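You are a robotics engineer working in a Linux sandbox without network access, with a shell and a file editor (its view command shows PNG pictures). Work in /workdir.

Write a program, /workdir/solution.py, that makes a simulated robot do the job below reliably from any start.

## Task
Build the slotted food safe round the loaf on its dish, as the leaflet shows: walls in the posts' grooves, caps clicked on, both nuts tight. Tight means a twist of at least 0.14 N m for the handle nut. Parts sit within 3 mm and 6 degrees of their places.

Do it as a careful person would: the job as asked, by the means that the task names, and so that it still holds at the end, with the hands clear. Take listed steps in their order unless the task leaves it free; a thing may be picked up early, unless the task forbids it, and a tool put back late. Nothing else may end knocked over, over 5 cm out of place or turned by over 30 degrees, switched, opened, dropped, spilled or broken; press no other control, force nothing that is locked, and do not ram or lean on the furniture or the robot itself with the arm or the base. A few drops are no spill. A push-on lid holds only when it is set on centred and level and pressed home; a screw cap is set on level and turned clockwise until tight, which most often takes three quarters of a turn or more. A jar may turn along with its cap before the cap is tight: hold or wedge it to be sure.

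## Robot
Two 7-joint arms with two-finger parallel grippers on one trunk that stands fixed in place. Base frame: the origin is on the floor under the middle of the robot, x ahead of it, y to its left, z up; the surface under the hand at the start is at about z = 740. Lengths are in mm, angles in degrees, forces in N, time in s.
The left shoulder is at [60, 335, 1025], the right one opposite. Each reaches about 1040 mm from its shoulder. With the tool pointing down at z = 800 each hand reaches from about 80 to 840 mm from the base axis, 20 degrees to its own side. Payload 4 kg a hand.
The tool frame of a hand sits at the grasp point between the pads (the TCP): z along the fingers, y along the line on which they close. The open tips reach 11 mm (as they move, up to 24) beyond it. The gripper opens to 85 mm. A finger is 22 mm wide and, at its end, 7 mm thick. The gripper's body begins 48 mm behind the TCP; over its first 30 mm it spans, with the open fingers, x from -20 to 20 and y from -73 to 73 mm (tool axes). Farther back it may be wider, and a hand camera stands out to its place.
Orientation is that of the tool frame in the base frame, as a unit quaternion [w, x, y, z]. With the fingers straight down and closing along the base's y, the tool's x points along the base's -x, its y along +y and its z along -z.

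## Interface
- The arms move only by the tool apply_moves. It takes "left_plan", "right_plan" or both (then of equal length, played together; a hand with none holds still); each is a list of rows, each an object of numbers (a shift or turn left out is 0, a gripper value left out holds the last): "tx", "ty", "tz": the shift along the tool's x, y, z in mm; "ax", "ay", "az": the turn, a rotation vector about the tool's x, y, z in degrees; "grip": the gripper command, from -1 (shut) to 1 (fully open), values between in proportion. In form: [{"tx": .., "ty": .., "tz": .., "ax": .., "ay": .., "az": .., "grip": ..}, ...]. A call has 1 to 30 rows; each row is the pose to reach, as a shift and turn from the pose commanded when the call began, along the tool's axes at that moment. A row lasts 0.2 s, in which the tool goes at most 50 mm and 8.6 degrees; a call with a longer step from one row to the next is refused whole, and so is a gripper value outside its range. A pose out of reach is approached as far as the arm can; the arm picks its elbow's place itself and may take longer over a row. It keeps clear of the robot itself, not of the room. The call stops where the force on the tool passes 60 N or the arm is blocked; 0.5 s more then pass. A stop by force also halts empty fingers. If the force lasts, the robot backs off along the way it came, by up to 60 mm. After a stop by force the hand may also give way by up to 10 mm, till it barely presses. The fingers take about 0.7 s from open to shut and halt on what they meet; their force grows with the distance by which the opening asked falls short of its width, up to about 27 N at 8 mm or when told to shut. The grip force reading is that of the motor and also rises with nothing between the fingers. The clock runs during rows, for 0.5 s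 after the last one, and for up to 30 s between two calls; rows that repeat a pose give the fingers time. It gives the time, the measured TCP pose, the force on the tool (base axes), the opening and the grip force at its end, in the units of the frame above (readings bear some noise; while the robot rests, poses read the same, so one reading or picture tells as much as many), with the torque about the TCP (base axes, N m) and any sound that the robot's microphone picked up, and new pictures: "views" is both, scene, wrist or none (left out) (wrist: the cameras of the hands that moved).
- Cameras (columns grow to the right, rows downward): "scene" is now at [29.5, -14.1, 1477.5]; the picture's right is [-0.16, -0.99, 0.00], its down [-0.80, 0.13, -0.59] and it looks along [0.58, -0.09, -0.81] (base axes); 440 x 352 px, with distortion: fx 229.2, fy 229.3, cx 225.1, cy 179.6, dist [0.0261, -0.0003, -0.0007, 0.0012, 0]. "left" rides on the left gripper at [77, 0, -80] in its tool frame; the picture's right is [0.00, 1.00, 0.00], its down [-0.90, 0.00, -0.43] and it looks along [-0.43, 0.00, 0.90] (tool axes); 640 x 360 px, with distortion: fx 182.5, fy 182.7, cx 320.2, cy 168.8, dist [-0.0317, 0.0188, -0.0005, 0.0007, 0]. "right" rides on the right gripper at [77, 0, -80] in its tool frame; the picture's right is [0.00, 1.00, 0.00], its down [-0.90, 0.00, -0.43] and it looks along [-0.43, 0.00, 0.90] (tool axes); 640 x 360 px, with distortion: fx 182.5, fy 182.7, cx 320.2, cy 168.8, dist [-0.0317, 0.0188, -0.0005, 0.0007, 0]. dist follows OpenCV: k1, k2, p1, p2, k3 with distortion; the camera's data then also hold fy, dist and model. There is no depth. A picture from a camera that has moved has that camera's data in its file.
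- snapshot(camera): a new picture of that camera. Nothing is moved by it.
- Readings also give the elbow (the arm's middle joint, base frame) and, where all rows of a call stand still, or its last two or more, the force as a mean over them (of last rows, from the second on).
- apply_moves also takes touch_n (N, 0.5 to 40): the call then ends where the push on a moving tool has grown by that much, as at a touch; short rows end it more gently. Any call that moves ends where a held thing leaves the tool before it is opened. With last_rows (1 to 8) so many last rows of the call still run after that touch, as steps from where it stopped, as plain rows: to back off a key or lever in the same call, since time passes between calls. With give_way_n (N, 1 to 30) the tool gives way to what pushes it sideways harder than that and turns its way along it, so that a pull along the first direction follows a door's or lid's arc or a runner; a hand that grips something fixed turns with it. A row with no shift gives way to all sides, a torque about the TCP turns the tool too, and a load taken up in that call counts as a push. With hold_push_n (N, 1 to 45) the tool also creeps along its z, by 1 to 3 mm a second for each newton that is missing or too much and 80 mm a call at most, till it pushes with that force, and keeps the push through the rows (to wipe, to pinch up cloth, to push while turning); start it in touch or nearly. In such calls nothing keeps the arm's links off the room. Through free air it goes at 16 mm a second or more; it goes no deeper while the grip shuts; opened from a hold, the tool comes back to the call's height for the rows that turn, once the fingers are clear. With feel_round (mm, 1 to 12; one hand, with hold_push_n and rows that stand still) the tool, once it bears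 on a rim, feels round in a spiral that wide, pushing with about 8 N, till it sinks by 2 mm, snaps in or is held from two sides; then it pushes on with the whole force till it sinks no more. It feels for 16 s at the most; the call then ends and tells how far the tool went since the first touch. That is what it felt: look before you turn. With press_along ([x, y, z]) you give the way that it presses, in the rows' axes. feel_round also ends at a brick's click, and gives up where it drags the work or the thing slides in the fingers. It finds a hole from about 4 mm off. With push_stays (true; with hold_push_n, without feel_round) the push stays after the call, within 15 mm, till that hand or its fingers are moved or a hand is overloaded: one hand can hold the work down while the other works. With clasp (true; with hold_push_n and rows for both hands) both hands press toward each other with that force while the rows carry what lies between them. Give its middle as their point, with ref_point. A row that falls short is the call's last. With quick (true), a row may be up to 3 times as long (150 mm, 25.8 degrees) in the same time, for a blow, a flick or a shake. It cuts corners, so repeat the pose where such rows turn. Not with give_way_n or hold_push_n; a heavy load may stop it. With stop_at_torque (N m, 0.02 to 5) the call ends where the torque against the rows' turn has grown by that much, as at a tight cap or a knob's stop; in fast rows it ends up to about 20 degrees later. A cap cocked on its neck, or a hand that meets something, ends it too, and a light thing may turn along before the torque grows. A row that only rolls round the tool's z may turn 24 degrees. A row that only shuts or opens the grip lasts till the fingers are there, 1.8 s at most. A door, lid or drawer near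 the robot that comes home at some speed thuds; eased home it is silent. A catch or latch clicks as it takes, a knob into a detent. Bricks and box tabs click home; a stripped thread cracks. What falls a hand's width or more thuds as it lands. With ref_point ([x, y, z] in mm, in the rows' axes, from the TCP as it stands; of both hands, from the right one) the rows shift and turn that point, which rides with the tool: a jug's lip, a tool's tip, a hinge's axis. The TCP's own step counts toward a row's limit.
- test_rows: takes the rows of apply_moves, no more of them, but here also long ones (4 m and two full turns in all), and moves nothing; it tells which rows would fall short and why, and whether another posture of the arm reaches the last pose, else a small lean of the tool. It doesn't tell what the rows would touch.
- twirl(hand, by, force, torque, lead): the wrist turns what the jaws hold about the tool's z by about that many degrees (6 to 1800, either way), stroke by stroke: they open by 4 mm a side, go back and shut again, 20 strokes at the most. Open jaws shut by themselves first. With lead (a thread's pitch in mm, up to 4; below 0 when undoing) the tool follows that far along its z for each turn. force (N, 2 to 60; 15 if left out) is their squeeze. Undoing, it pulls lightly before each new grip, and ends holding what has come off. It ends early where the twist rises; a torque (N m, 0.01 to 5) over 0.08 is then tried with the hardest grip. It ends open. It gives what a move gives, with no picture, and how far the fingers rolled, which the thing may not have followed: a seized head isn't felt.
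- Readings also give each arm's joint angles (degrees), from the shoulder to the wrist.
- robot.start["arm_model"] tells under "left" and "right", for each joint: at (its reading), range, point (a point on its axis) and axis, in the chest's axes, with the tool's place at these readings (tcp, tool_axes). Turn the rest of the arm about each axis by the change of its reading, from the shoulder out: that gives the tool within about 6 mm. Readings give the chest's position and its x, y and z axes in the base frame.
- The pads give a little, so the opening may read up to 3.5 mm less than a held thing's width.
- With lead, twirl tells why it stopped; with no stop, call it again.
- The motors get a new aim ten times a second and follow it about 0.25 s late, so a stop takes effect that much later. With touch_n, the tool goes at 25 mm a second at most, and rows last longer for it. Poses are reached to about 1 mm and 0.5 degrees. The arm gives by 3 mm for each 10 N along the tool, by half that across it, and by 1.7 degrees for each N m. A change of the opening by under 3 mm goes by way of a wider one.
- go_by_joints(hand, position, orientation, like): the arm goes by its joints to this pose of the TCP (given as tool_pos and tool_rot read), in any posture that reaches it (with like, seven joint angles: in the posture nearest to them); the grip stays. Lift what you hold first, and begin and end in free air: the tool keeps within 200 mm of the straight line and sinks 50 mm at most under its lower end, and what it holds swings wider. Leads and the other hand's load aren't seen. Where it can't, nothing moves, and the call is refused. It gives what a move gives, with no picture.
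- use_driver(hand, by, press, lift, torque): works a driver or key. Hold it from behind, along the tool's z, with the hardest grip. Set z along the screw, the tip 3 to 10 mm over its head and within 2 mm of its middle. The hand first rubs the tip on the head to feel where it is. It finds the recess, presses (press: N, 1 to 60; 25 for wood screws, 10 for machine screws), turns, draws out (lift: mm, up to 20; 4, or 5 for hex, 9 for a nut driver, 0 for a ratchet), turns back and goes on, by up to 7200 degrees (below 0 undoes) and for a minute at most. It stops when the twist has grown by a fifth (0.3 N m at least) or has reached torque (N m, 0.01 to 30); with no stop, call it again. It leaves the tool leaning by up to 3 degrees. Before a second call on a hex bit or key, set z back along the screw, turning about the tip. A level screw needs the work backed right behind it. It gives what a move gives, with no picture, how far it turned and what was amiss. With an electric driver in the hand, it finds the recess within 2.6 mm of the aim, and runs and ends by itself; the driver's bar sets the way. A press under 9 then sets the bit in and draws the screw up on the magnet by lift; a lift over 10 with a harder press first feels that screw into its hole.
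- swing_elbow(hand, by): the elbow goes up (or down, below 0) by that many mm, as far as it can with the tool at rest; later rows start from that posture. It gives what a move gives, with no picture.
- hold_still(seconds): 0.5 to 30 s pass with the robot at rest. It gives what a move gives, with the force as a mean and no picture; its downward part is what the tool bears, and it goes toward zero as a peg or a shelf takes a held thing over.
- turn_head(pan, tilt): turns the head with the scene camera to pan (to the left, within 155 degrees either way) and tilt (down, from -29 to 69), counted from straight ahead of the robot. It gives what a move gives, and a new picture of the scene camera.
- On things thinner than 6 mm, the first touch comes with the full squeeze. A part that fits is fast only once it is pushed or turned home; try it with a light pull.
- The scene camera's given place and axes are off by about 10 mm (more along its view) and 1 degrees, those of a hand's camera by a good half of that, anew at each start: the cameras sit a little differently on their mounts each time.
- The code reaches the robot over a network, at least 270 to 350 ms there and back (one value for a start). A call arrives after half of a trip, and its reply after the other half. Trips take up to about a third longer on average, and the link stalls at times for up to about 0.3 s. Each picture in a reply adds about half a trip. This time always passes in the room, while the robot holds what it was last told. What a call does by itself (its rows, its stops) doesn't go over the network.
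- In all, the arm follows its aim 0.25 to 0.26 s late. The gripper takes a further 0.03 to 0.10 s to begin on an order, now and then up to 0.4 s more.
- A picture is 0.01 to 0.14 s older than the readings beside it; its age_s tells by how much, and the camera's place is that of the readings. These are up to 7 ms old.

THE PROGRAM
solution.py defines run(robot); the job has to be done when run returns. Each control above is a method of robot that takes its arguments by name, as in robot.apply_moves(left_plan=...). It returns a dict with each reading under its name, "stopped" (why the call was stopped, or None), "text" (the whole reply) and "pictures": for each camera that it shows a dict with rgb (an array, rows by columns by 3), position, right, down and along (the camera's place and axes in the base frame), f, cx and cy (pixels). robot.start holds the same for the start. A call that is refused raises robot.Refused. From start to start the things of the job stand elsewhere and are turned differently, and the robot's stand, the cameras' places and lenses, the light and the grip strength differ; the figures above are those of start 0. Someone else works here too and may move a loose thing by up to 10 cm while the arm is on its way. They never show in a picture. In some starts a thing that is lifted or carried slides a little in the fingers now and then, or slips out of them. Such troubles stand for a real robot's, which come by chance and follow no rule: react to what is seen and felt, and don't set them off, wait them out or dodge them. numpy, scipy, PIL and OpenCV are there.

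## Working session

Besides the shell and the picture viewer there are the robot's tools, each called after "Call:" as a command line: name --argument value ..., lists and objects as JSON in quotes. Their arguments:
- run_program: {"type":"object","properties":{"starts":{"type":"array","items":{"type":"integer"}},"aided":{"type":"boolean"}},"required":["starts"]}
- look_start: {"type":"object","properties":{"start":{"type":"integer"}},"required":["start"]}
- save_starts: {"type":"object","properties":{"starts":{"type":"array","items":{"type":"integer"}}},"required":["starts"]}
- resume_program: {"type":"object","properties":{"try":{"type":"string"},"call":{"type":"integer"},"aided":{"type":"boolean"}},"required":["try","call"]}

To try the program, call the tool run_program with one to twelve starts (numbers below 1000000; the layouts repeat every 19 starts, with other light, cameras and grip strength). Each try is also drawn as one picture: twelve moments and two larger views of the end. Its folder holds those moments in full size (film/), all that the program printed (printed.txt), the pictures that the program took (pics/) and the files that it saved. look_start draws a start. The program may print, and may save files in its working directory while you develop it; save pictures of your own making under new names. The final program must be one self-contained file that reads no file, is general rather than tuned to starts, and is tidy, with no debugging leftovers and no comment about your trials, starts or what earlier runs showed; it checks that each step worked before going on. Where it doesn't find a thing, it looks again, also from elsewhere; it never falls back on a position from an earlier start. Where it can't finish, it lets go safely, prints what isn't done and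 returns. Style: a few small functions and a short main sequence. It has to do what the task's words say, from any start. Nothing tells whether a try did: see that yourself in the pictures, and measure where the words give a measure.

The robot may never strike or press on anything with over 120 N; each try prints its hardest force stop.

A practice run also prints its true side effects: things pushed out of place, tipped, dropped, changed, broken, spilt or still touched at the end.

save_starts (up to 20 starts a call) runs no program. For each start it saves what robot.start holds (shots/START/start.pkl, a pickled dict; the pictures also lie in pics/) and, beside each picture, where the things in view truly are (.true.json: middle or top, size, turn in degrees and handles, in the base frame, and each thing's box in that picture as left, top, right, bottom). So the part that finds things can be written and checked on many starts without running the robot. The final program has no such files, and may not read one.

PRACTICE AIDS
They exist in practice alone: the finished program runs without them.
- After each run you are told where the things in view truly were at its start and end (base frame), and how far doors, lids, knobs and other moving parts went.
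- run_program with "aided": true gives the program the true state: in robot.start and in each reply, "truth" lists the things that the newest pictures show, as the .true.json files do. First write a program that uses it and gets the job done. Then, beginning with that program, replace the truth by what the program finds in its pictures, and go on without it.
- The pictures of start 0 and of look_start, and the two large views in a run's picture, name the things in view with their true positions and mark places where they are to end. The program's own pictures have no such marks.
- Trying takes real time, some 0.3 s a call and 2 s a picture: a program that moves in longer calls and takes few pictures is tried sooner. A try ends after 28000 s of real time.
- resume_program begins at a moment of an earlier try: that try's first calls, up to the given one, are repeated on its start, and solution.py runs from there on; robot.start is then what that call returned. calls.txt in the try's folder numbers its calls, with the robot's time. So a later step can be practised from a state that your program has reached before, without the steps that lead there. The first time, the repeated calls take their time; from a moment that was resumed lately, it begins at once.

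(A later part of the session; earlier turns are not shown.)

View /workdir/v/a.png

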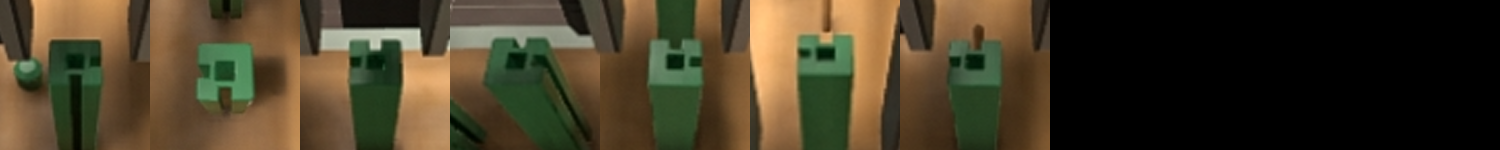

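```bash
cd /workdir; ls; wc -l dev/[a-h]_*.py; cat dev/a_geom.py dev/b_shapes.py
```

```text
brief.sh
build.py
cam.py
data
dev
dev_old1
dev_old2
lib.py
mont.py
pics
runs
short.sh
shots
solution.py
start0
sub.py
up.py
v
   89 dev/a_geom.py
  144 dev/b_shapes.py
  346 dev/c_vision.py
  238 dev/e_arm.py
  130 dev/f_cell.py
  148 dev/g_plan.py
  332 dev/h_steps.py
 1427 total
"""Builds the slotted food safe round the loaf, in the order of the leaflet."""
import contextlib
import itertools
from dataclasses import dataclass
from functools import cache, cached_property

import cv2
import numpy as np
from scipy.optimize import least_squares, linear_sum_assignment
from scipy.spatial.transform import Rotation

UP = np.array([0.0, 0.0, 1.0])


class Trouble(Exception):
    """A step did not work out."""


# ---------------------------------------------------------------- poses (4 x 4 matrices; mm and degrees)

def pose(shift=(0, 0, 0), turn=(0, 0, 0)):
    T = np.eye(4)
    T[:3, :3] = Rotation.from_rotvec(np.radians(np.asarray(turn, float))).as_matrix()
    T[:3, 3] = shift
    return T


def flat(point, yaw=0.0):
    return pose(point, (0, 0, yaw))


def inv(T):
    return np.linalg.inv(T)


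def carry(T, points):
    return np.asarray(points, float) @ T[:3, :3].T + T[:3, 3]


def turn_of(T):
    return np.degrees(Rotation.from_matrix(T[:3, :3]).as_rotvec())


def as_row(T):
    return np.r_[T[:3, 3], turn_of(T)]


def yaw_of(T):
    return float(np.degrees(np.arctan2(T[1, 0], T[0, 0])))


def tilt_of(T):
    return between(T[:3, 2], UP)


def wrap(angle, period=360.0):
    return (angle + period / 2) % period - period / 2


def norm(v):
    return float(np.linalg.norm(v))


def between(a, b):
    return np.degrees(np.arctan2(np.linalg.norm(np.cross(a, b), axis=-1), (a * b).sum(-1)))


def gap(A, B):
    """Level distance between two poses."""
    return norm((A - B)[:2, 3])


def moved(T, shift):
    return pose(shift) @ T


def raised(T, height):
    return moved(T, height * UP)


def turned(T, turn, point):
    """The pose, turned about a point by a rotation vector of the base frame."""
    return pose(point, turn) @ moved(T, -np.asarray(point, float))


def pointing_down(point, yaw=0.0, lean=0.0):
    """Tool pose; at yaw 0 the camera is on the robot's side, and a lean above 0 lowers it."""
    return flat(point, yaw) @ pose(turn=(0, 180 - lean, 0))


# ---------------------------------------------------------------- the parts (origin in the middle of the underside)

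def ring(radius, z, x=0.0, y=0.0, corners=24):
    a = np.linspace(0, 2 * np.pi, corners, endpoint=False)
    return np.c_[x + radius * np.cos(a), y + radius * np.sin(a), np.full(corners, float(z))]


def slab(length, width, levels, radius=0.0, x=0.0):
    """Corners of a block with rounded upright edges."""
    a = np.radians(np.linspace(0, 90, 5 if radius else 1))
    arc = np.c_[length / 2 - radius + radius * np.cos(a), width / 2 - radius + radius * np.sin(a)]
    return np.array([(x + sx * u, sy * v, z) for u, v in arc for sx in (1, -1) for sy in (1, -1) for z in levels])


def block(low, high, step):
    """Points on the faces of a box."""
    axes = [np.linspace(a, b, max(2, int(np.ceil((b - a) / step)) + 1)) for a, b in zip(low, high)]
    points = np.stack(np.meshgrid(*axes, indexing='ij'), -1).reshape(-1, 3)
    return points[(np.isclose(points, low) | np.isclose(points, high)).any(1)]


def box(length, width, low, high, x=0.0, y=0.0):
    return np.array([(x - length / 2, y - width / 2, low), (x + length / 2, y + width / 2, high)])


@dataclass(eq=False)
class Kind:
    """A sort of part."""
    name: str
    boxes: list                     # the room that it takes
    colour: str = ''
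    period: float = 180             # the turn after which it looks the same
    pieces: list = ()               # convex pieces that make its outline
    holes: list = ()
    sockets: list = ()              # blind holes, which look black
    patches: list = ()              # level patches that give it away: colour, height, length, width, free rim
    marks: list = ()                # dark places that tell its quarter turns apart
    loose: tuple = ()               # how far a rough find may be off, along and about its axes
    tumbles: tuple = ()             # the tilts at which it may lie when it has fallen over

    @cached_property
    def size(self):
        return np.ptp(np.vstack(self.boxes), axis=0)

    @cached_property
    def skin(self):
        return np.vstack([block(low, high, 12) for low, high in self.boxes] if self.period else self.pieces)

    @cached_property
    def twins(self):
        """The turns that leave it looking the same."""
        turns = [flat((0, 0, 0), yaw) for yaw in np.arange(0, 360, self.period or 15)]
        return np.array(turns + [pose(UP * self.size[2], (0, 180, 0)) @ T for T in turns if self is NUT])

    def middle(self, T):
        return carry(T, UP * self.size[2] / 2)

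    def resting(self, T, level):
        """The pose, raised or lowered till the part just touches that level."""
        return raised(T, level - carry(T, self.skin)[:, 2].min())


@dataclass(eq=False)
class Part:
    kind: Kind
    at: np.ndarray
    fitted: bool = False
    finished: bool = False

    @property
    def top(self):
        return self.kind.middle(self.at)[2] + np.abs(self.at[2, :3]) @ self.kind.size / 2

    def distance(self, points, within=15.0):
        """How far the nearest of the points is from the part, if within so much; below 0 inside it."""
        local = carry(inv(self.at), points)
        corners = np.vstack(self.kind.boxes)
        local = local[(np.abs(local - (corners.min(0) + corners.max(0)) / 2) < self.kind.size / 2 + within).all(1)]
        if not len(local):
            return within
        over = np.array([np.maximum(low - local, local - high) for low, high in self.kind.boxes])
        return (np.linalg.norm(np.maximum(over, 0), axis=-1) + np.minimum(over.max(-1), 0)).min()

    def hides(self, eye, points):
        """Which of the points lie behind the part."""
        eye, points = carry(inv(self.at), eye), carry(inv(self.at), points)
        t = (np.array(self.kind.boxes)[:, :, None] + np.array([-0.7, 0.7])[:, None, None] - eye) / (points - eye + 1e-9)
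        enter, leave = t.min(1).max(-1), t.max(1).min(-1)
        return ((enter < leave) & (leave > 0) & (enter < 0.985)).any(0)


TABLE, BOARD = 740.0, 750.0
PITCH, PLATE, ROD_TOP, ROOF_TOP, STUD, STUD_TOP = 75.0, 12.0, 110.0, 101.0, 62.0, 22.0
CORNERS = [(PITCH, PITCH), (-PITCH, PITCH), (-PITCH, -PITCH), (PITCH, -PITCH)]

PADS = Kind('pads', [], 'dark',
            pieces=[np.r_[slab(22, 6.5, (-26.1, 8.3)), slab(15.8, 6.5, (11.4,))] + (0, y, 0) for y in (-45.95, 45.95)])
ROD = Kind('rod', [box(6, 6, 0, ROD_TOP)])
STANDS = {'wall': Kind('rack', [box(120, 20, 0, 25)]), 'post': Kind('pin', [box(4, 4, 0, 35)])}
PLANK = Kind('board', [box(880, 380, 0, 10)], 'wood', pieces=[slab(880, 380, (0, 10))],
             patches=[('wood', 0, 880, 380, 15)], loose=(15, 15, 0, 0, 0, 2))
BASE = Kind('base', [box(180, 180, 0, PLATE)], 'green', loose=(20, 20, 0, 0, 0, 10), patches=[('green', PLATE, 180, 180, 15)],
            pieces=[slab(179, 179, (10.8,))],
            marks=[p for s in (-1, 1) for u in range(-16, 17, 4) for p in ((61 * s, u, 13), (u, 45 * s, 13))])
LEAFLET = Kind('leaflet', [box(420, 6, 0, 297)], 'white', 360, [block((-210, -1, 0), (210, 1, 297), 30)],
               patches=[('white', -5, 420, 24, 20)], loose=(15, 10, 0, 1, 0, 2))
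DISH = Kind('dish', [box(116, 84, 0, 16)], 'white', patches=[('white', 12, 116, 84, 12)], loose=(8, 8, 3, 1, 1, 6),
            pieces=[np.r_[slab(114, 82, (11,), 9), slab(116, 84, (14, 15), 9.5), slab(113, 81, (16.3,), 8)]])
CRUST = np.r_[slab(95, 51.7, (34.5,), 5.5), slab(88, 44.5, (40,), 5.5)]
LOAF = Kind('loaf', [box(96, 52, 0, 40)], 'brown', patches=[('brown', 30, 96, 52, 20)], loose=(8, 8, 4, 3, 3, 10),
            pieces=[np.r_[slab(95, 51, (1,), 4), CRUST], CRUST])
POST = Kind('post', [box(20, 20, 0, 85)], 'green', 360, [slab(20, 20, (0, 85), 1.5), slab(20, 20, (85,), 1.5)], loose=(6, 6, 1, 0, 0, 20),
            patches=[('green', 40, 18, 18, 15), ('green', 78, 18, 18, 15)], marks=[(8, 0, 85), (0, 8, 85)])
WALL = Kind('wall', [box(137, 3, 0, 84)], 'white', pieces=[np.r_[slab(137, 3, (3, 81)), slab(131, 3, (0, 84))]],
            patches=[('rim', 83, 134, 4, 6)], loose=(5, 3, 0, 3, 0, 3))
ROOF = Kind('roof', [box(180, 180, 0, 4), box(36, 14, 4, 16)] + [box(6, 6, 4, STUD_TOP, x) for x in (-STUD, STUD)], 'white',
            pieces=[slab(179.8, 179.8, (0, 4), 8)], loose=(6, 6, 1, 0.5, 0.5, 4),
            holes=[ring(3.85, 4, x, y) for x, y in CORNERS], patches=[('white', 3, 180, 180, 12)],
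            marks=[(x, y, 4) for x in (-14, 0, 14) for y in (-64, -47, -30, 30, 47, 64)])
CAP = Kind('cap', [box(17, 17, 0, 16)], 'green', 0, [np.r_[ring(8, 0), ring(8.5, 10.5), ring(8.5, 12.8), ring(4.8, 16)]],
           sockets=[ring(3.7, 0)], patches=[('green', 3, 12, 12, 20)], loose=(6, 6, 8, 0, 0, 0), tumbles=(45, 90, 135, 180))
HANDLE = Kind('handle', [box(50, 20, 0, 6, x) for x in (-48, 48)] + [box(74, 12, 39, 51)] + [box(12, 12, 6, 39, x) for x in (-31, 31)],
              'green', loose=(8, 6, 8, 2, 5, 5), holes=[ring(3.6, 6, x) for x in (-STUD, STUD)],
              pieces=[slab(50, 20, (0, 6), 4, x) for x in (-48, 48)]
              + [np.vstack([carry(pose((x, 0, 45), (0, 90, 0)), ring(5.8, 0)) for x in (-20, 20)])],
              patches=[('green', 0, 140, 16, 14), ('green', 40, 60, 9, 10)])
NUT = Kind('nut', [box(21, 21, 0, 12)], 'yellow', 0, [np.r_[ring(10.4, 0), ring(10.4, 12)]],
           [ring(3, 0), ring(3, 12)], patches=[('yellow', 1, 16, 16, 20)], loose=(6, 6, 8, 0, 0, 0), tumbles=(40, 80))
KIT = {WALL: 4, POST: 4, ROOF: 1, DISH: 1, LOAF: 1, HANDLE: 1, CAP: 4, NUT: 2}


def tip(opening):
    """How far the fingertips reach beyond the TCP."""
    return float(np.sqrt(61.6 ** 2 - (min(opening, 85) / 2 - 4.8) ** 2) - 37.3)


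@cache
def hand(opening):
    """The gripper, its camera and the wrist, in the tool frame."""
    w, e = opening / 2, tip(opening)
    finger = [(15.8, 0, 6.5, e - 3, e), (22, 0, 6.5, e - 38, e - 3), (16, 6.5, 12.5, e - 40, e - 11), (26, 0, 33, e - 62, e - 42)]
    return Kind('hand', [box(length, b - a, low, high, 0, side * (w + (a + b) / 2)) for length, a, b, low, high in finger for side in (-1, 1)]
                + [box(40, 146, -80, -52)])
```

```bash
cd /workdir; cat dev/e_arm.py dev/f_cell.py
```

```text
# ---------------------------------------------------------------- the arms

UPPER, FORE, WRIST, FAR, NEAR = 420.8, 314.3, 309.0, 722.0, 265.0
HIGH = 1030.0


@cache
def hand_points(opening):
    """Points on the skin of the hand, its camera and the wrist, in the tool frame."""
    return np.vstack([block(low, high, 8 if high[2] > -15 else 13) for low, high in hand(opening).boxes]
                     + [block((50, -25, -110), (105, 25, -62), 13)] + [ring(46, -z, corners=12) for z in range(75, 360, 25)])


def line(a, b, step=45.0, turn=8.0):
    """Poses from a to b, one a row."""
    rest = turn_of(inv(a) @ b)
    rows = int(max(1, np.ceil(norm(b[:3, 3] - a[:3, 3]) / step), np.ceil(norm(rest) / turn)))
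    return [moved(a @ pose(turn=rest * f), (b - a)[:3, 3] * f) for f in np.arange(1, rows + 1) / rows]


def thinned(poses, step, turn):
    """As few of the poses as keep each row within these limits."""
    kept = poses[:1]
    for T, after in zip(poses[1:], poses[2:]):
        ahead = as_row(inv(kept[-1]) @ after)
        if norm(ahead[:3]) > step or norm(ahead[3:]) > turn:
            kept.append(T)
    return kept + poses[-1:]


class Arm:
    def __init__(self, cell, side):
        start = cell.robot.start
        self.cell, self.side, self.sign = cell, side, 1 if side == 'left' else -1
        self.shoulder = np.add(start['chest position'], start['arm_model'][side]['point'][1])
        self.home = pointing_down((330, 600 * self.sign, HIGH), 100 * self.sign)
        self.camera, self.bias = Camera(), np.zeros(3)
        self.aim = self.tool        # the pose last commanded, which the tool misses anew with each move
        self.held, self.in_hand, self.width, self.clicked = None, None, 0.0, False

    def read(self, name):
        return np.array(self.cell.state[f'{self.side}_{name}'], float)

    @property
    def tool(self):
        T = pose(self.read('tool_pos') + self.bias)
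        T[:3, :3] = Rotation.from_quat(np.roll(self.read('tool_rot'), -1)).as_matrix()
        return T

    @property
    def opening(self):
        return float(self.read('opening'))

    @property
    def parked(self):
        return gap(self.tool, self.home) < 30

    def stretch(self, T):
        """From the shoulder to the wrist."""
        return T[..., :3, 3] - WRIST * T[..., :3, 2] - self.shoulder

    def wrist(self, T):
        """With the elbow up: how far the wrist is swivelled and bent, and its roll, which cannot pass 0."""
        v, y, z = self.stretch(T), T[..., :3, 1], T[..., :3, 2]
        span, side = np.linalg.norm(v, axis=-1, keepdims=True), np.cross(UP, v)
        side /= np.linalg.norm(side, axis=-1, keepdims=True)
        dip = np.arccos(np.clip((FORE ** 2 + span ** 2 - UPPER ** 2) / (2 * FORE * span), -1, 1))
        forearm = v * np.cos(dip) + np.cross(side, v) * np.sin(dip)
        axis = np.cross(forearm, z)
        return between(axis, side), between(forearm, z), np.degrees(np.arctan2((np.cross(y, axis) * z).sum(-1), (axis * y).sum(-1))) % 360

    def twist(self, T):
        """The tool's yaw, counted so that it runs without a jump over the range of the last joint."""
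        v = self.stretch(T)
        return np.degrees(np.arctan2(v[..., 1], v[..., 0])) + self.wrist(T)[2]

    def strain(self, T):
        """0 for an easy pose, 1 at the limit of what the arm can do."""
        span, (swivel, bend, roll) = np.linalg.norm(self.stretch(T), axis=-1), self.wrist(T)
        return np.maximum(0, 1 + np.max([(span - FAR) / 70, (NEAR - span) / 50, (swivel - 85) / 30, (bend - 110) / 10, (25 - bend) / 20,
                                         (abs(roll - 180) - 158) / 25], 0))

    def within_reach(self, T):
        """The pose, shifted level toward or away from the shoulder as far as needed."""
        v = self.stretch(T)
        low, high = np.sqrt(np.maximum(np.square([NEAR, FAR]) - v[2] ** 2, 0))
        return moved(T, np.r_[v[:2] * (np.clip(norm(v[:2]), low, high) / norm(v[:2]) - 1), 0])

    def rows(self, steps, opening=None, **options):
        """One call, with its rows given as steps in the tool frame. Tells whether it was stopped."""
        rows = np.array([as_row(T) for T in steps])
        grip = {} if opening is None else {'grip': float(np.clip(opening / 42.6 - 1, -1, 1))}
        plan = [dict(zip(('tx', 'ty', 'tz', 'ax', 'ay', 'az'), row.tolist()), **grip) for row in rows]
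        self.cell.state = self.cell.robot.apply_moves(**{f'{self.side}_plan': plan}, **options)
        short = self.reckon(rows, 'hold_push_n' in options)
        self.clicked = 'snap' in str(self.cell.state.get('heard')) or self.clicked
        if self.held and (self.opening < self.width - 2.5 or 'left the tool' in str(self.cell.state['stopped'])):
            part, self.held = self.held, None
            self.cell.lose(part, self.tool[:3, 3])
            raise Trouble(f'the {part.kind.name} slipped out of the fingers')
        return bool(self.cell.state['stopped']) or short

    def reckon(self, rows, pushed):
        """Works out which pose is commanded after a call. Tells whether the arm fell short."""
        way = np.linspace(np.r_[np.zeros((1, 6)), rows[:-1]], rows, 50).reshape(-1, 6)
        misses = np.linalg.norm(way - as_row(inv(self.aim) @ self.tool), axis=1)
        last = misses.argmin() if self.cell.state['stopped'] and not pushed else -1
        self.aim = self.aim @ pose(way[last, :3], way[last, 3:])
        if pushed:
            self.aim = moved(self.aim, (self.tool - self.aim)[:3, 3])
        elif misses[last] > 9 or 'now the measured one' in str(self.cell.state['stopped']):
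            self.aim = self.tool
        return misses[last] > 9 and not pushed

    def jaws(self, opening):
        self.rows([np.eye(4)], opening)

    def follow(self, poses, opening=None, **options):
        """Goes through poses of the base frame. Tells whether it was stopped."""
        while poses:
            steps = list(itertools.takewhile(lambda T: norm(turn_of(T)) < 165, inv(self.aim) @ np.array(poses[:30])))
            lead = line(np.eye(4), steps[0], 49)[:-1]
            steps = (lead + steps)[:30]
            poses = poses[len(steps) - len(lead):]
            if self.rows(steps, opening, **options):
                return True
        return False

    def go(self, goal, step=20.0, opening=None, **options):
        """Goes straight to the goal. Tells whether it was stopped."""
        return self.follow(line(self.aim, goal, step), opening, **options)

    def look(self):
        shot = Shot(self.cell.robot.snapshot(camera=self.side)['pictures'][self.side], self.camera)
        shift = 0.2 * (shot.tool - self.tool)[:3, 3]
        self.bias, self.aim = self.bias + shift, moved(self.aim, shift)
        if self.held:
            self.held.at = shot.tool @ self.in_hand
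        shot.things = [Part(part.kind, part.at, part.fitted) for part in self.cell.parts] + [Part(hand(round(self.opening)), shot.tool)]
        return shot

    def skin(self, opening):
        """Points on the hand and on what it holds, in the tool frame."""
        points = hand_points(round(opening))
        return np.r_[points, carry(self.in_hand, self.held.kind.skin)] if self.held else points

    def sweep(self, a, b):
        """Poses from a to b, on which the tool keeps toward the upright and the wrist does not roll past its stop."""
        f = np.linspace(0, 1, 120)[:, None]
        z = a[:3, 2] + (b - a)[:3, 2] * f - UP * 2 * f * (1 - f) * norm((b - a)[:3, 2])
        y = np.cross(z, (1, 0, 0))
        y, z = (v / np.linalg.norm(v, axis=1, keepdims=True) for v in (y, z))
        poses = np.tile(np.eye(4), (len(f), 1, 1))
        poses[:, :3] = np.stack([np.cross(y, z), y, z, a[:3, 3] + (b - a)[:3, 3] * f], -1)
        rolls = self.wrist(poses)[2] - np.linspace(self.wrist(a)[2], self.wrist(b)[2], len(f))
        return [T @ pose(turn=(0, 0, roll)) for T, roll in zip(poses, rolls)]

    def route(self, goal, opening, turn):
        """Up, across and down to the goal, as low as leaves room all the way across."""
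        start, skin, best = self.aim, self.skin(max(opening or 0, self.opening)), None
        sweep = self.sweep(start, goal)
        checks, rows = thinned(sweep, 15, 8), thinned(sweep, 42, turn - 0.5)
        ends = min(self.cell.room([T], skin) for T in (start, goal))

        def aloft(poses):
            lifted = [raised(T, height - T[2, 3]) for T in poses]
            return [T if np.allclose(T, start) or np.allclose(T, goal) else self.within_reach(T) for T in lifted]

        for height in max(start[2, 3], goal[2, 3]) + np.arange(0, 300, 20):
            across = aloft(checks)
            a, b = across[0], across[-1]
            room = min(self.cell.room(across, skin), self.cell.room(line(start, a, 15) + line(b, goal, 15), skin) + 30 - ends)
            if best is None or room > best[0] + 1:
                best = room, [start] + aloft(rows) + [b, goal, goal]
            if room >= 25:
                break
        return [T for a, b in zip(best[1], best[1][1:]) for T in line(a, b, 48, turn)]

    def is_at(self, goal, within):
        return norm(as_row(inv(self.tool) @ goal)) < within

    def proceed(self, goal, opening=None):
        """Goes by the route, an empty hand turning faster. Tells whether it got there."""
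        return not self.follow(self.route(goal, opening, 8 if self.held else 15), opening, quick=not self.held) and self.is_at(goal, 8)

    def travel(self, goal, opening=None):
        self.cell.other(self).park()
        if self.is_at(goal, 4) and abs(self.opening - (opening or self.opening)) < 2:
            return
        if not self.proceed(goal, opening) and (self.cell.state['stopped'] or not self.unwind(goal).proceed(goal, opening)):
            raise Trouble(f'the {self.side} hand did not get through: {self.cell.state["stopped"]}')

    def lookouts(self, hover, opening):
        """Upright poses at about that place to look down from: the most alike first, then others well apart in their twist."""
        poses = []
        for turn in range(0, 360, 20):
            T = self.within_reach(pointing_down(hover[:3, 3], yaw_of(hover) + turn))
            while self.cell.room([T], hand_points(round(opening))) < 15:
                T = self.within_reach(raised(T, 15))
            poses.append(T)
        aim = 0.9 * self.twist(hover) + 0.1 * self.twist(self.tool)
        chosen = []
        for T in sorted(poses, key=lambda T: abs(self.twist(T) - aim)):
            if self.strain(T) < 1.01 and all(abs(self.twist(T) - self.twist(other)) > 70 for other in chosen):
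                chosen.append(T)
        return chosen

    def look_from(self, T, opening):
        self.travel(T, opening)
        return self.look()

    def park(self):
        if not self.parked:
            self.proceed(self.home) or self.unwind(self.home)

    def by_joints(self, goal, like):
        """Goes to the goal by the joints, in the posture nearest to those angles, if it can."""
        with contextlib.suppress(self.cell.robot.Refused):
            self.cell.state = self.cell.robot.go_by_joints(hand=self.side, position=(goal[:3, 3] - self.bias).tolist(), like=like,
                                                           orientation=np.roll(Rotation.from_matrix(goal[:3, :3]).as_quat(), 1).tolist())
            self.aim = goal

    def settle(self):
        """In free air, before fine work: makes sure that the reckoning has not drifted."""
        if norm(as_row(inv(self.aim) @ self.tool) * (1, 1, 1, 3, 3, 3)) > 1.8:
            self.by_joints(self.aim, self.read('joint angles').tolist())

    def unwind(self, goal):
        """Rises, and goes by the joints to high above the goal, into the posture with the elbow up."""
        height = HIGH + (self.held.kind.size[2] if self.held else 0)
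        if self.aim[2, 3] < height - 30:
            self.go(self.within_reach(raised(self.aim, height - self.aim[2, 3])), 45)
        over = self.within_reach(raised(goal, max(height - goal[2, 3], 0)))
        bearing = np.degrees(np.arctan2(*self.stretch(over)[1::-1]))
        self.by_joints(over, [-self.sign * bearing, 15, -10, 90, 0, 70, self.sign * (180 - self.wrist(over)[2])])
        return self


# ---------------------------------------------------------------- the work place

class Cell:
    """The robot and what it knows of the things on the table."""

    def __init__(self, robot):
        self.robot, self.state = robot, robot.start
        self.arms = [Arm(self, 'right'), Arm(self, 'left')]
        self.parts, self.board, self.base = [], None, None
        self.lost = []              # kind and last known place of parts that went missing
        self.spoilt = []            # tool poses at which a grip failed

    def other(self, arm):
        return self.arms[arm is self.arms[0]]

    def loose(self, kind):
        return [part for part in self.parts if part.kind is kind and not part.fitted]

    def fitted(self, kind):
        return [part for part in self.parts if part.kind is kind and part.fitted]

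    def near(self, cloud, within, but=()):
        """The distances from the points to the things that may be within so much of them."""
        low, high, held = cloud.min(0), cloud.max(0), [arm.held for arm in self.arms]
        close = [part for part in self.parts if part not in but and part not in held
                 and norm(part.at[:3, 3] - np.clip(part.at[:3, 3], low, high)) < norm(part.kind.size * np.array([0.5, 0.5, 1])) + within]
        return [part.distance(cloud[cloud[:, 2] < part.top + within], within) for part in close]

    def room(self, poses, points, but=()):
        """The least distance from points riding on these poses to anything that stands about."""
        cloud = np.concatenate([carry(T, points) for T in poses])
        return min([60.0, cloud[:, 2].min() - BOARD] + self.near(cloud, 60, but))

    def settled(self, kind, T):
        """The pose, made level and laid on a surface where it nearly is."""
        axis = np.sign(T[2, 2]) * T[:3, 2]
        T = turned(T, np.degrees(np.cross(axis, UP)), kind.middle(T)) if between(axis, UP) < 2 else T
        poses = [kind.resting(T, level) for level in (TABLE, BOARD, BOARD + ROOF_TOP)]
        return next((rest for rest in poses if abs((rest - T)[2, 3]) < 2.5), T)

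    def handiest(self, point):
        return min(self.arms, key=lambda arm: abs(norm((point - arm.shoulder)[:2]) - 450))

    def views(self, arm, centre):
        """Pictures of the arm's half of the table, from high and low and from opposite sides."""
        stops = ((-200, 330, 1130, 30), (-200, 110, 1130, 15), (-80, 20, 1020, 15), (-10, 10, 1010, 100), (100, 130, 1130, 180), (100, 380, 1130, 180))
        poses = [pointing_down((centre[0] + x, centre[1] + y * arm.sign, z), yaw * arm.sign) @ pose(-HAND_CAMERA[:3, 3]) for x, y, z, yaw in stops]
        return [arm.look_from(arm.within_reach(T), 85) for T in poses]

    def views_over(self, point, height):
        arm = self.handiest(point)
        return [arm.look_from(T, 85) for T in arm.lookouts(pointing_down((*point[:2], height), yaw_of(arm.tool) + 180), 85)[:3]]

    def survey(self):
        rough = rough_base([Shot(picture, Camera()) for picture in self.state['pictures'].values()])
        for arm in self.arms[::-1]:
            arm.unwind(arm.home).park()
        self.take_stock(rough, [self.views(arm, rough[:2, 3]) for arm in self.arms])

    def take_stock(self, rough, series):
        shots = sum(series, [])
        bases = [gauge(own, rough) for own in series]
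        self.base = quarter_turned(shots, BASE, fit(shots, BASE, bases[0], BASE.loose, (2, 1.5)).at)
        centre = self.base[:2, 3]
        self.parts = [Part(BASE, self.base, True)] + [Part(ROD, self.base @ flat((x, y, 0)), True) for x, y in CORNERS]
        self.board, = [Part(PLANK, found.at) for found in detect(shots, PLANK, 1, Chart(centre, (400, 650), 5), self.parts)]
        self.parts += [Part(LEAFLET, found.at) for found in detect(shots, LEAFLET, 1, Chart(centre + (200, 0), (130, 550), 2), self.parts)]
        for kind, count in KIT.items():
            self.parts += [Part(kind, self.guess(kind, found.at)) for found in detect(shots, kind, count, self.whole_table(), self.parts)]
        self.parts += [Part(STANDS[part.kind.name], flat(part.at[:3, 3], yaw_of(part.at))) for part in self.parts if part.kind.name in STANDS]

    def whole_table(self):
        return Chart(self.board.at[:2, 3] + (50, 0), (320, 600), 2)

    def guess(self, kind, T):
        """The likely pose of a part that was seen from afar."""
        on_board = self.board.distance(np.array([[*T[:2, 3], BOARD - 5]])) < 0
        return kind.resting(T, BOARD if on_board else TABLE) if T[2, 3] < BOARD + 20 else T

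    def lose(self, part, point):
        self.parts.remove(part)
        self.lost.append((part.kind, point))

    def seek(self, kind):
        """Looks for a part that is missing: where it was last, then all over the table."""
        points = [point for what, point in self.lost if what is kind]
        for point in points[-1:] + [None]:
            if point is None:
                shots, charts = [shot for arm in self.arms for shot in self.views(arm, self.base[:2, 3])], [(self.whole_table(), self.parts)]
            else:
                shots, charts = self.views_over(point, max(point[2], BOARD + 170)), [(Chart(point, (200, 200), 2), self.parts)]
            charts += [(Chart(roof.at[:2, 3], (90, 90), 2, BOARD + ROOF_TOP), self.fitted(CAP) + self.fitted(HANDLE) + self.fitted(NUT))
                       for roof in self.fitted(ROOF)]
            fits = [found for chart, known in charts for found in detect(shots, kind, 3, chart, known)
                    if found.share > 0.3 and sum(gap(found.at, flat(point)) < 12 for point in points) < 2]
            if fits:
                return self.parts.append(Part(kind, self.guess(kind, max(fits, key=lambda found: found.share).at)))
        raise Trouble(f'a {kind.name} is nowhere to be seen')

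    def guide(self):
        """The part of the safe that is best seen from above, and the other parts that help to place it."""
        guide = (self.fitted(ROOF) + self.fitted(BASE))[0]
        return guide, [(part.kind, inv(guide.at) @ part.at) for part in self.fitted(POST) + self.fitted(WALL) if guide.kind is BASE]

    def track(self, shots):
        """Follows the safe, which slides easily. Tells whether it is about where it was."""
        guide, riders = self.guide()
        found = refit(shots, guide.kind, guide.at, (1, 1, 0, 0, 0, 0.4), CLOSE, riders=riders)
        if found.shown > 60 and found.share > 0.45:
            self.shift_safe(found.at @ inv(guide.at))
        return found.shown <= 60 or found.share > 0.45

    def find_safe(self):
        """Looks at the safe from several sides, and searches for it if it has been moved. Gives the pictures."""
        shots = self.views_over(self.base[:3, 3], BOARD + 230)
        if not self.track(shots):
            guide, riders = self.guide()
            for shot in shots:
                shot.things = [thing for thing in shot.things if not thing.fitted]
            starts = [moved(guide.at, (x, y, 0)) for x in range(-90, 91, 30) for y in range(-90, 91, 30)]
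            found = max((fit(shots, guide.kind, T, (20, 20, 0, 0, 0, 10), WIDE, riders=riders[:4]) for T in starts), key=lambda found: found.score)
            self.shift_safe(found.at @ inv(guide.at))
        return shots

    def shift_safe(self, shift):
        self.base = shift @ self.base
        for part in self.parts:
            if part.fitted:
                part.at = shift @ part.at
```

```bash
cd /workdir; cat dev/g_plan.py
```

```text
# ---------------------------------------------------------------- choosing hand and grip

@dataclass(eq=False)
class Grip:
    tool: np.ndarray                # in the part's frame
    width: float
    cost: float

    @property
    def gape(self):
        return self.width + (18 if self.width > 40 else 13)


def grip_set(point, width, depth, leans, turns=(0,), tilts=(0,), aside=(0,)):
    """Grips on a point, with the tips so much past it: leaning about the closing line, round the part, tilted across it."""
    return [Grip(pose(point, (tilt, 0, 0)) @ pointing_down((0, 0, 0), turn, lean) @ pose((x, 0, depth - tip(width))),
                 width, min(abs(lean), 45) / 50 + abs(tilt) / 30 + abs(x) / 4 + 0.3 * (depth < 3))
            for turn, tilt, lean, x in itertools.product(turns, tilts, leans, aside)]


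def either_way(*values):
    return [sign * value for value in values for sign in (-1, 1)]


LEANS = [0, *either_way(10, 20, 30), -45]
GRIPS = {DISH: grip_set((0, 39.5, 11), 4, 5, (0, -10, 10), (0, 180)),
         LOAF: grip_set((0, 0, 26), 52, 9, LEANS),
         POST: grip_set((0, 0, 70), 20, 15, LEANS, (0, 90, 180, 270)),
         WALL: grip_set((0, 0, 73), 3, 13, LEANS),
         ROOF: grip_set((0, 0, 11), 14, 4.5, (0, -10, 10)),
         CAP: grip_set((0, 0, 9), 17, 5, (0, *either_way(12, 24))),
         HANDLE: grip_set((0, 0, 45), 12, 11, LEANS, tilts=(0, *either_way(15, 30))),
         NUT: grip_set((0, 0, 7), 20.5, 4.5, (0,), aside=(0, -3.5, 3.5)) + grip_set((0, 0, 7), 20.5, 2, either_way(12, 24), aside=(0, -3.5, 3.5))}
ODD_GRIPS = {CAP: grip_set((0, 0, 8.5), 17, 2, either_way(12, 24, 35, 45, 58, 75, 122, 135, 150), aside=(0, -3, 3)),
             NUT: grip_set((0, 0, 7.5), 20.5, 2, either_way(35, 45, 58), aside=(0, -3.5, 3.5))}

# where the parts belong in the base's frame (a nut: on the start of its thread), and from how high above they slide in
PLACES = {DISH: [flat((0, 0, PLATE))],
          LOAF: [flat((0, 0, PLATE + 4))],
          POST: [flat((x, y, PLATE), 180 + 90 * i) for i, (x, y) in enumerate(CORNERS)],
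          WALL: [flat((0, 0, 0), 90 * i) @ flat((0, PITCH, PLATE)) for i in range(4)],
          ROOF: [flat((0, 0, ROOF_TOP - 4))],
          CAP: [flat((x, y, ROOF_TOP)) for x, y in CORNERS],
          HANDLE: [flat((0, 0, ROOF_TOP))],
          NUT: [flat((x, 0, ROOF_TOP + 11.7)) for x in (-STUD, STUD)]}
ENTRY = {DISH: 4, LOAF: 13, POST: ROD_TOP - PLATE, WALL: 85, ROOF: 13, CAP: 9, HANDLE: 18, NUT: 6.5}


@dataclass
class Move:
    cost: float
    part: Part
    place: np.ndarray = None        # in the base's frame; none for a stop on the way
    arm: Arm = None
    grip: Grip = None
    start: np.ndarray = None
    goal: np.ndarray = None


class Planner:
    """Weighs moves for the things as they stand now."""

    def __init__(self, cell):
        self.cell, self.known = cell, {}

    def crowding(self, T, grip, part):
        """How tight it is for the hand at a pose and on its way up from there; infinite where it does not fit."""
        key = (T.round(2) + 0).tobytes(), grip.gape, part
            cloud = np.concatenate([carry(raised(T, height), hand_points(round(grip.gape))) for height in (0, 12, 25, 45)]
                                   + [carry(T, hand_points(round(grip.width)))])
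            sunk = cloud[cloud[:, 2] < BOARD + 0.7]
            distances = np.array(self.cell.near(cloud, 10, [part]) + [self.cell.board.distance(sunk) - 1.5])
            fits = min(distances.min(), cloud[:, 2].min() - TABLE + 0.3) > 1
            spoilt = sum(norm((T - other)[:3, 3]) + norm(turn_of(inv(T) @ other)) < 25 for other in self.cell.spoilt)
            self.known[key] = 2 * (np.maximum(1 - np.sort(distances)[:3] / 10, 0) ** 2).sum() + 3 * spoilt if fits else np.inf

    @staticmethod
    def effort(arm, tools, lift):
        """What it costs the arm to be at these poses and so much above them."""
        strain = np.maximum(arm.strain(tools), arm.strain(raised(tools, lift)))
        twist = np.abs(arm.twist(tools) - arm.twist(arm.tool))
        return np.where((strain < 1) & (tools[:, 2, 2] < -0.45), 2 * strain ** 2 + twist / 1500 + 0.15 * arm.parked, np.inf)

    def cheapest(self, poses, efforts, grip, part, limit):
        """Of these poses of a part, the one at which it is best held, with its cost."""
        best = limit, None
        for i in np.argsort(efforts):
            if efforts[i] >= best[0]:
                break
            cost = efforts[i] + self.crowding(poses[i] @ grip.tool, grip, part)
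            best = (cost, poses[i]) if cost < best[0] else best
        return best if best[1] is not None else (np.inf, None)

    def best(self, part, grips, goals, lift, place=None):
        """The cheapest move of a part to any of the goals."""
        starts, goals, best = part.at @ part.kind.twins, np.array(goals), Move(np.inf, part, place)
        for grip, arm in itertools.product(sorted(grips, key=lambda grip: grip.cost), self.cell.arms):
            if grip.cost >= best.cost:
                break
            takes, puts = self.effort(arm, starts @ grip.tool, 45), self.effort(arm, goals @ grip.tool, lift)
            if grip.cost + takes.min() + puts.min() < best.cost:
                take, start = self.cheapest(starts, takes, grip, part, best.cost - grip.cost - puts.min())
                put, goal = self.cheapest(goals, puts, grip, part, best.cost - grip.cost - take if take < np.inf else 0)
                if goal is not None:
                    best = Move(grip.cost + take + put, part, place, arm, grip, start, goal)
        return best

    def fitting(self, part, place):
        return self.best(part, GRIPS[part.kind], self.cell.base @ place @ part.kind.twins, ENTRY[part.kind] + 15, place)

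    def spots(self, part):
        """Free places on the board that both arms reach well."""
        radius = norm(part.kind.size[:2]) / 2
        points = carry(self.cell.board.at, [(x, y, 10) for x in range(-400, 401, 20) for y in range(-140, 141, 20)])
        free = np.array([min([90, *(np.array(self.cell.near(point[None], 90 + radius, [part])) - radius)]) for point in points])
        strain = sum(np.min([arm.strain(np.array([pointing_down(point + 40 * UP, yaw) for point in points])) for yaw in (-60, 60)], 0)
                     + np.abs(np.linalg.norm((points - arm.shoulder)[:, :2], axis=1) - 480) / 300 for arm in self.cell.arms)
        chosen = []
        for i in np.argsort(strain - free / 30):
            if free[i] > 15 and len(chosen) < 6 and all(norm(points[i] - other) > 70 for other in chosen):
                chosen.append(points[i])
        return chosen

    def stopover(self, part, place):
        """A move to a free spot from which the part can go on: upright if it can be, else on its side."""
        kind = part.kind
        spots = [spot for spot in self.spots(part) if self.fitting(Part(kind, flat(spot)), place).cost < 6][:3]
        for tilts in ([0], either_way(18), either_way(90, 108)) if kind.tumbles else ([0],):
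            goals = [kind.resting(flat(spot, yaw) @ pose(turn=(0, tilt, 0)), BOARD) for spot in spots for yaw in range(0, 360, 30) for tilt in tilts]
            move = self.best(part, GRIPS[kind] + ODD_GRIPS.get(kind, []), goals, 30) if goals else Move(np.inf, part)
            if move.arm:
                break
        return move

    def way(self, part, place):
        """The next move that brings a part toward a place."""
        move = self.fitting(part, place)
        return move if move.cost < 4.5 else min(move, self.stopover(part, place), key=lambda way: way.cost + 3 * (way is not move))

    def next_move(self, kind, places):
        """The move of a part to a place of the safe that leaves the other parts a way too."""
        moves = [[self.fitting(part, place) for part in self.cell.loose(kind)] for place in places]
        pairs = zip(*linear_sum_assignment([[min(move.cost, 99) for move in row] for row in moves]))
        return min((moves[i][j] for i, j in pairs), key=lambda move: move.cost)
```

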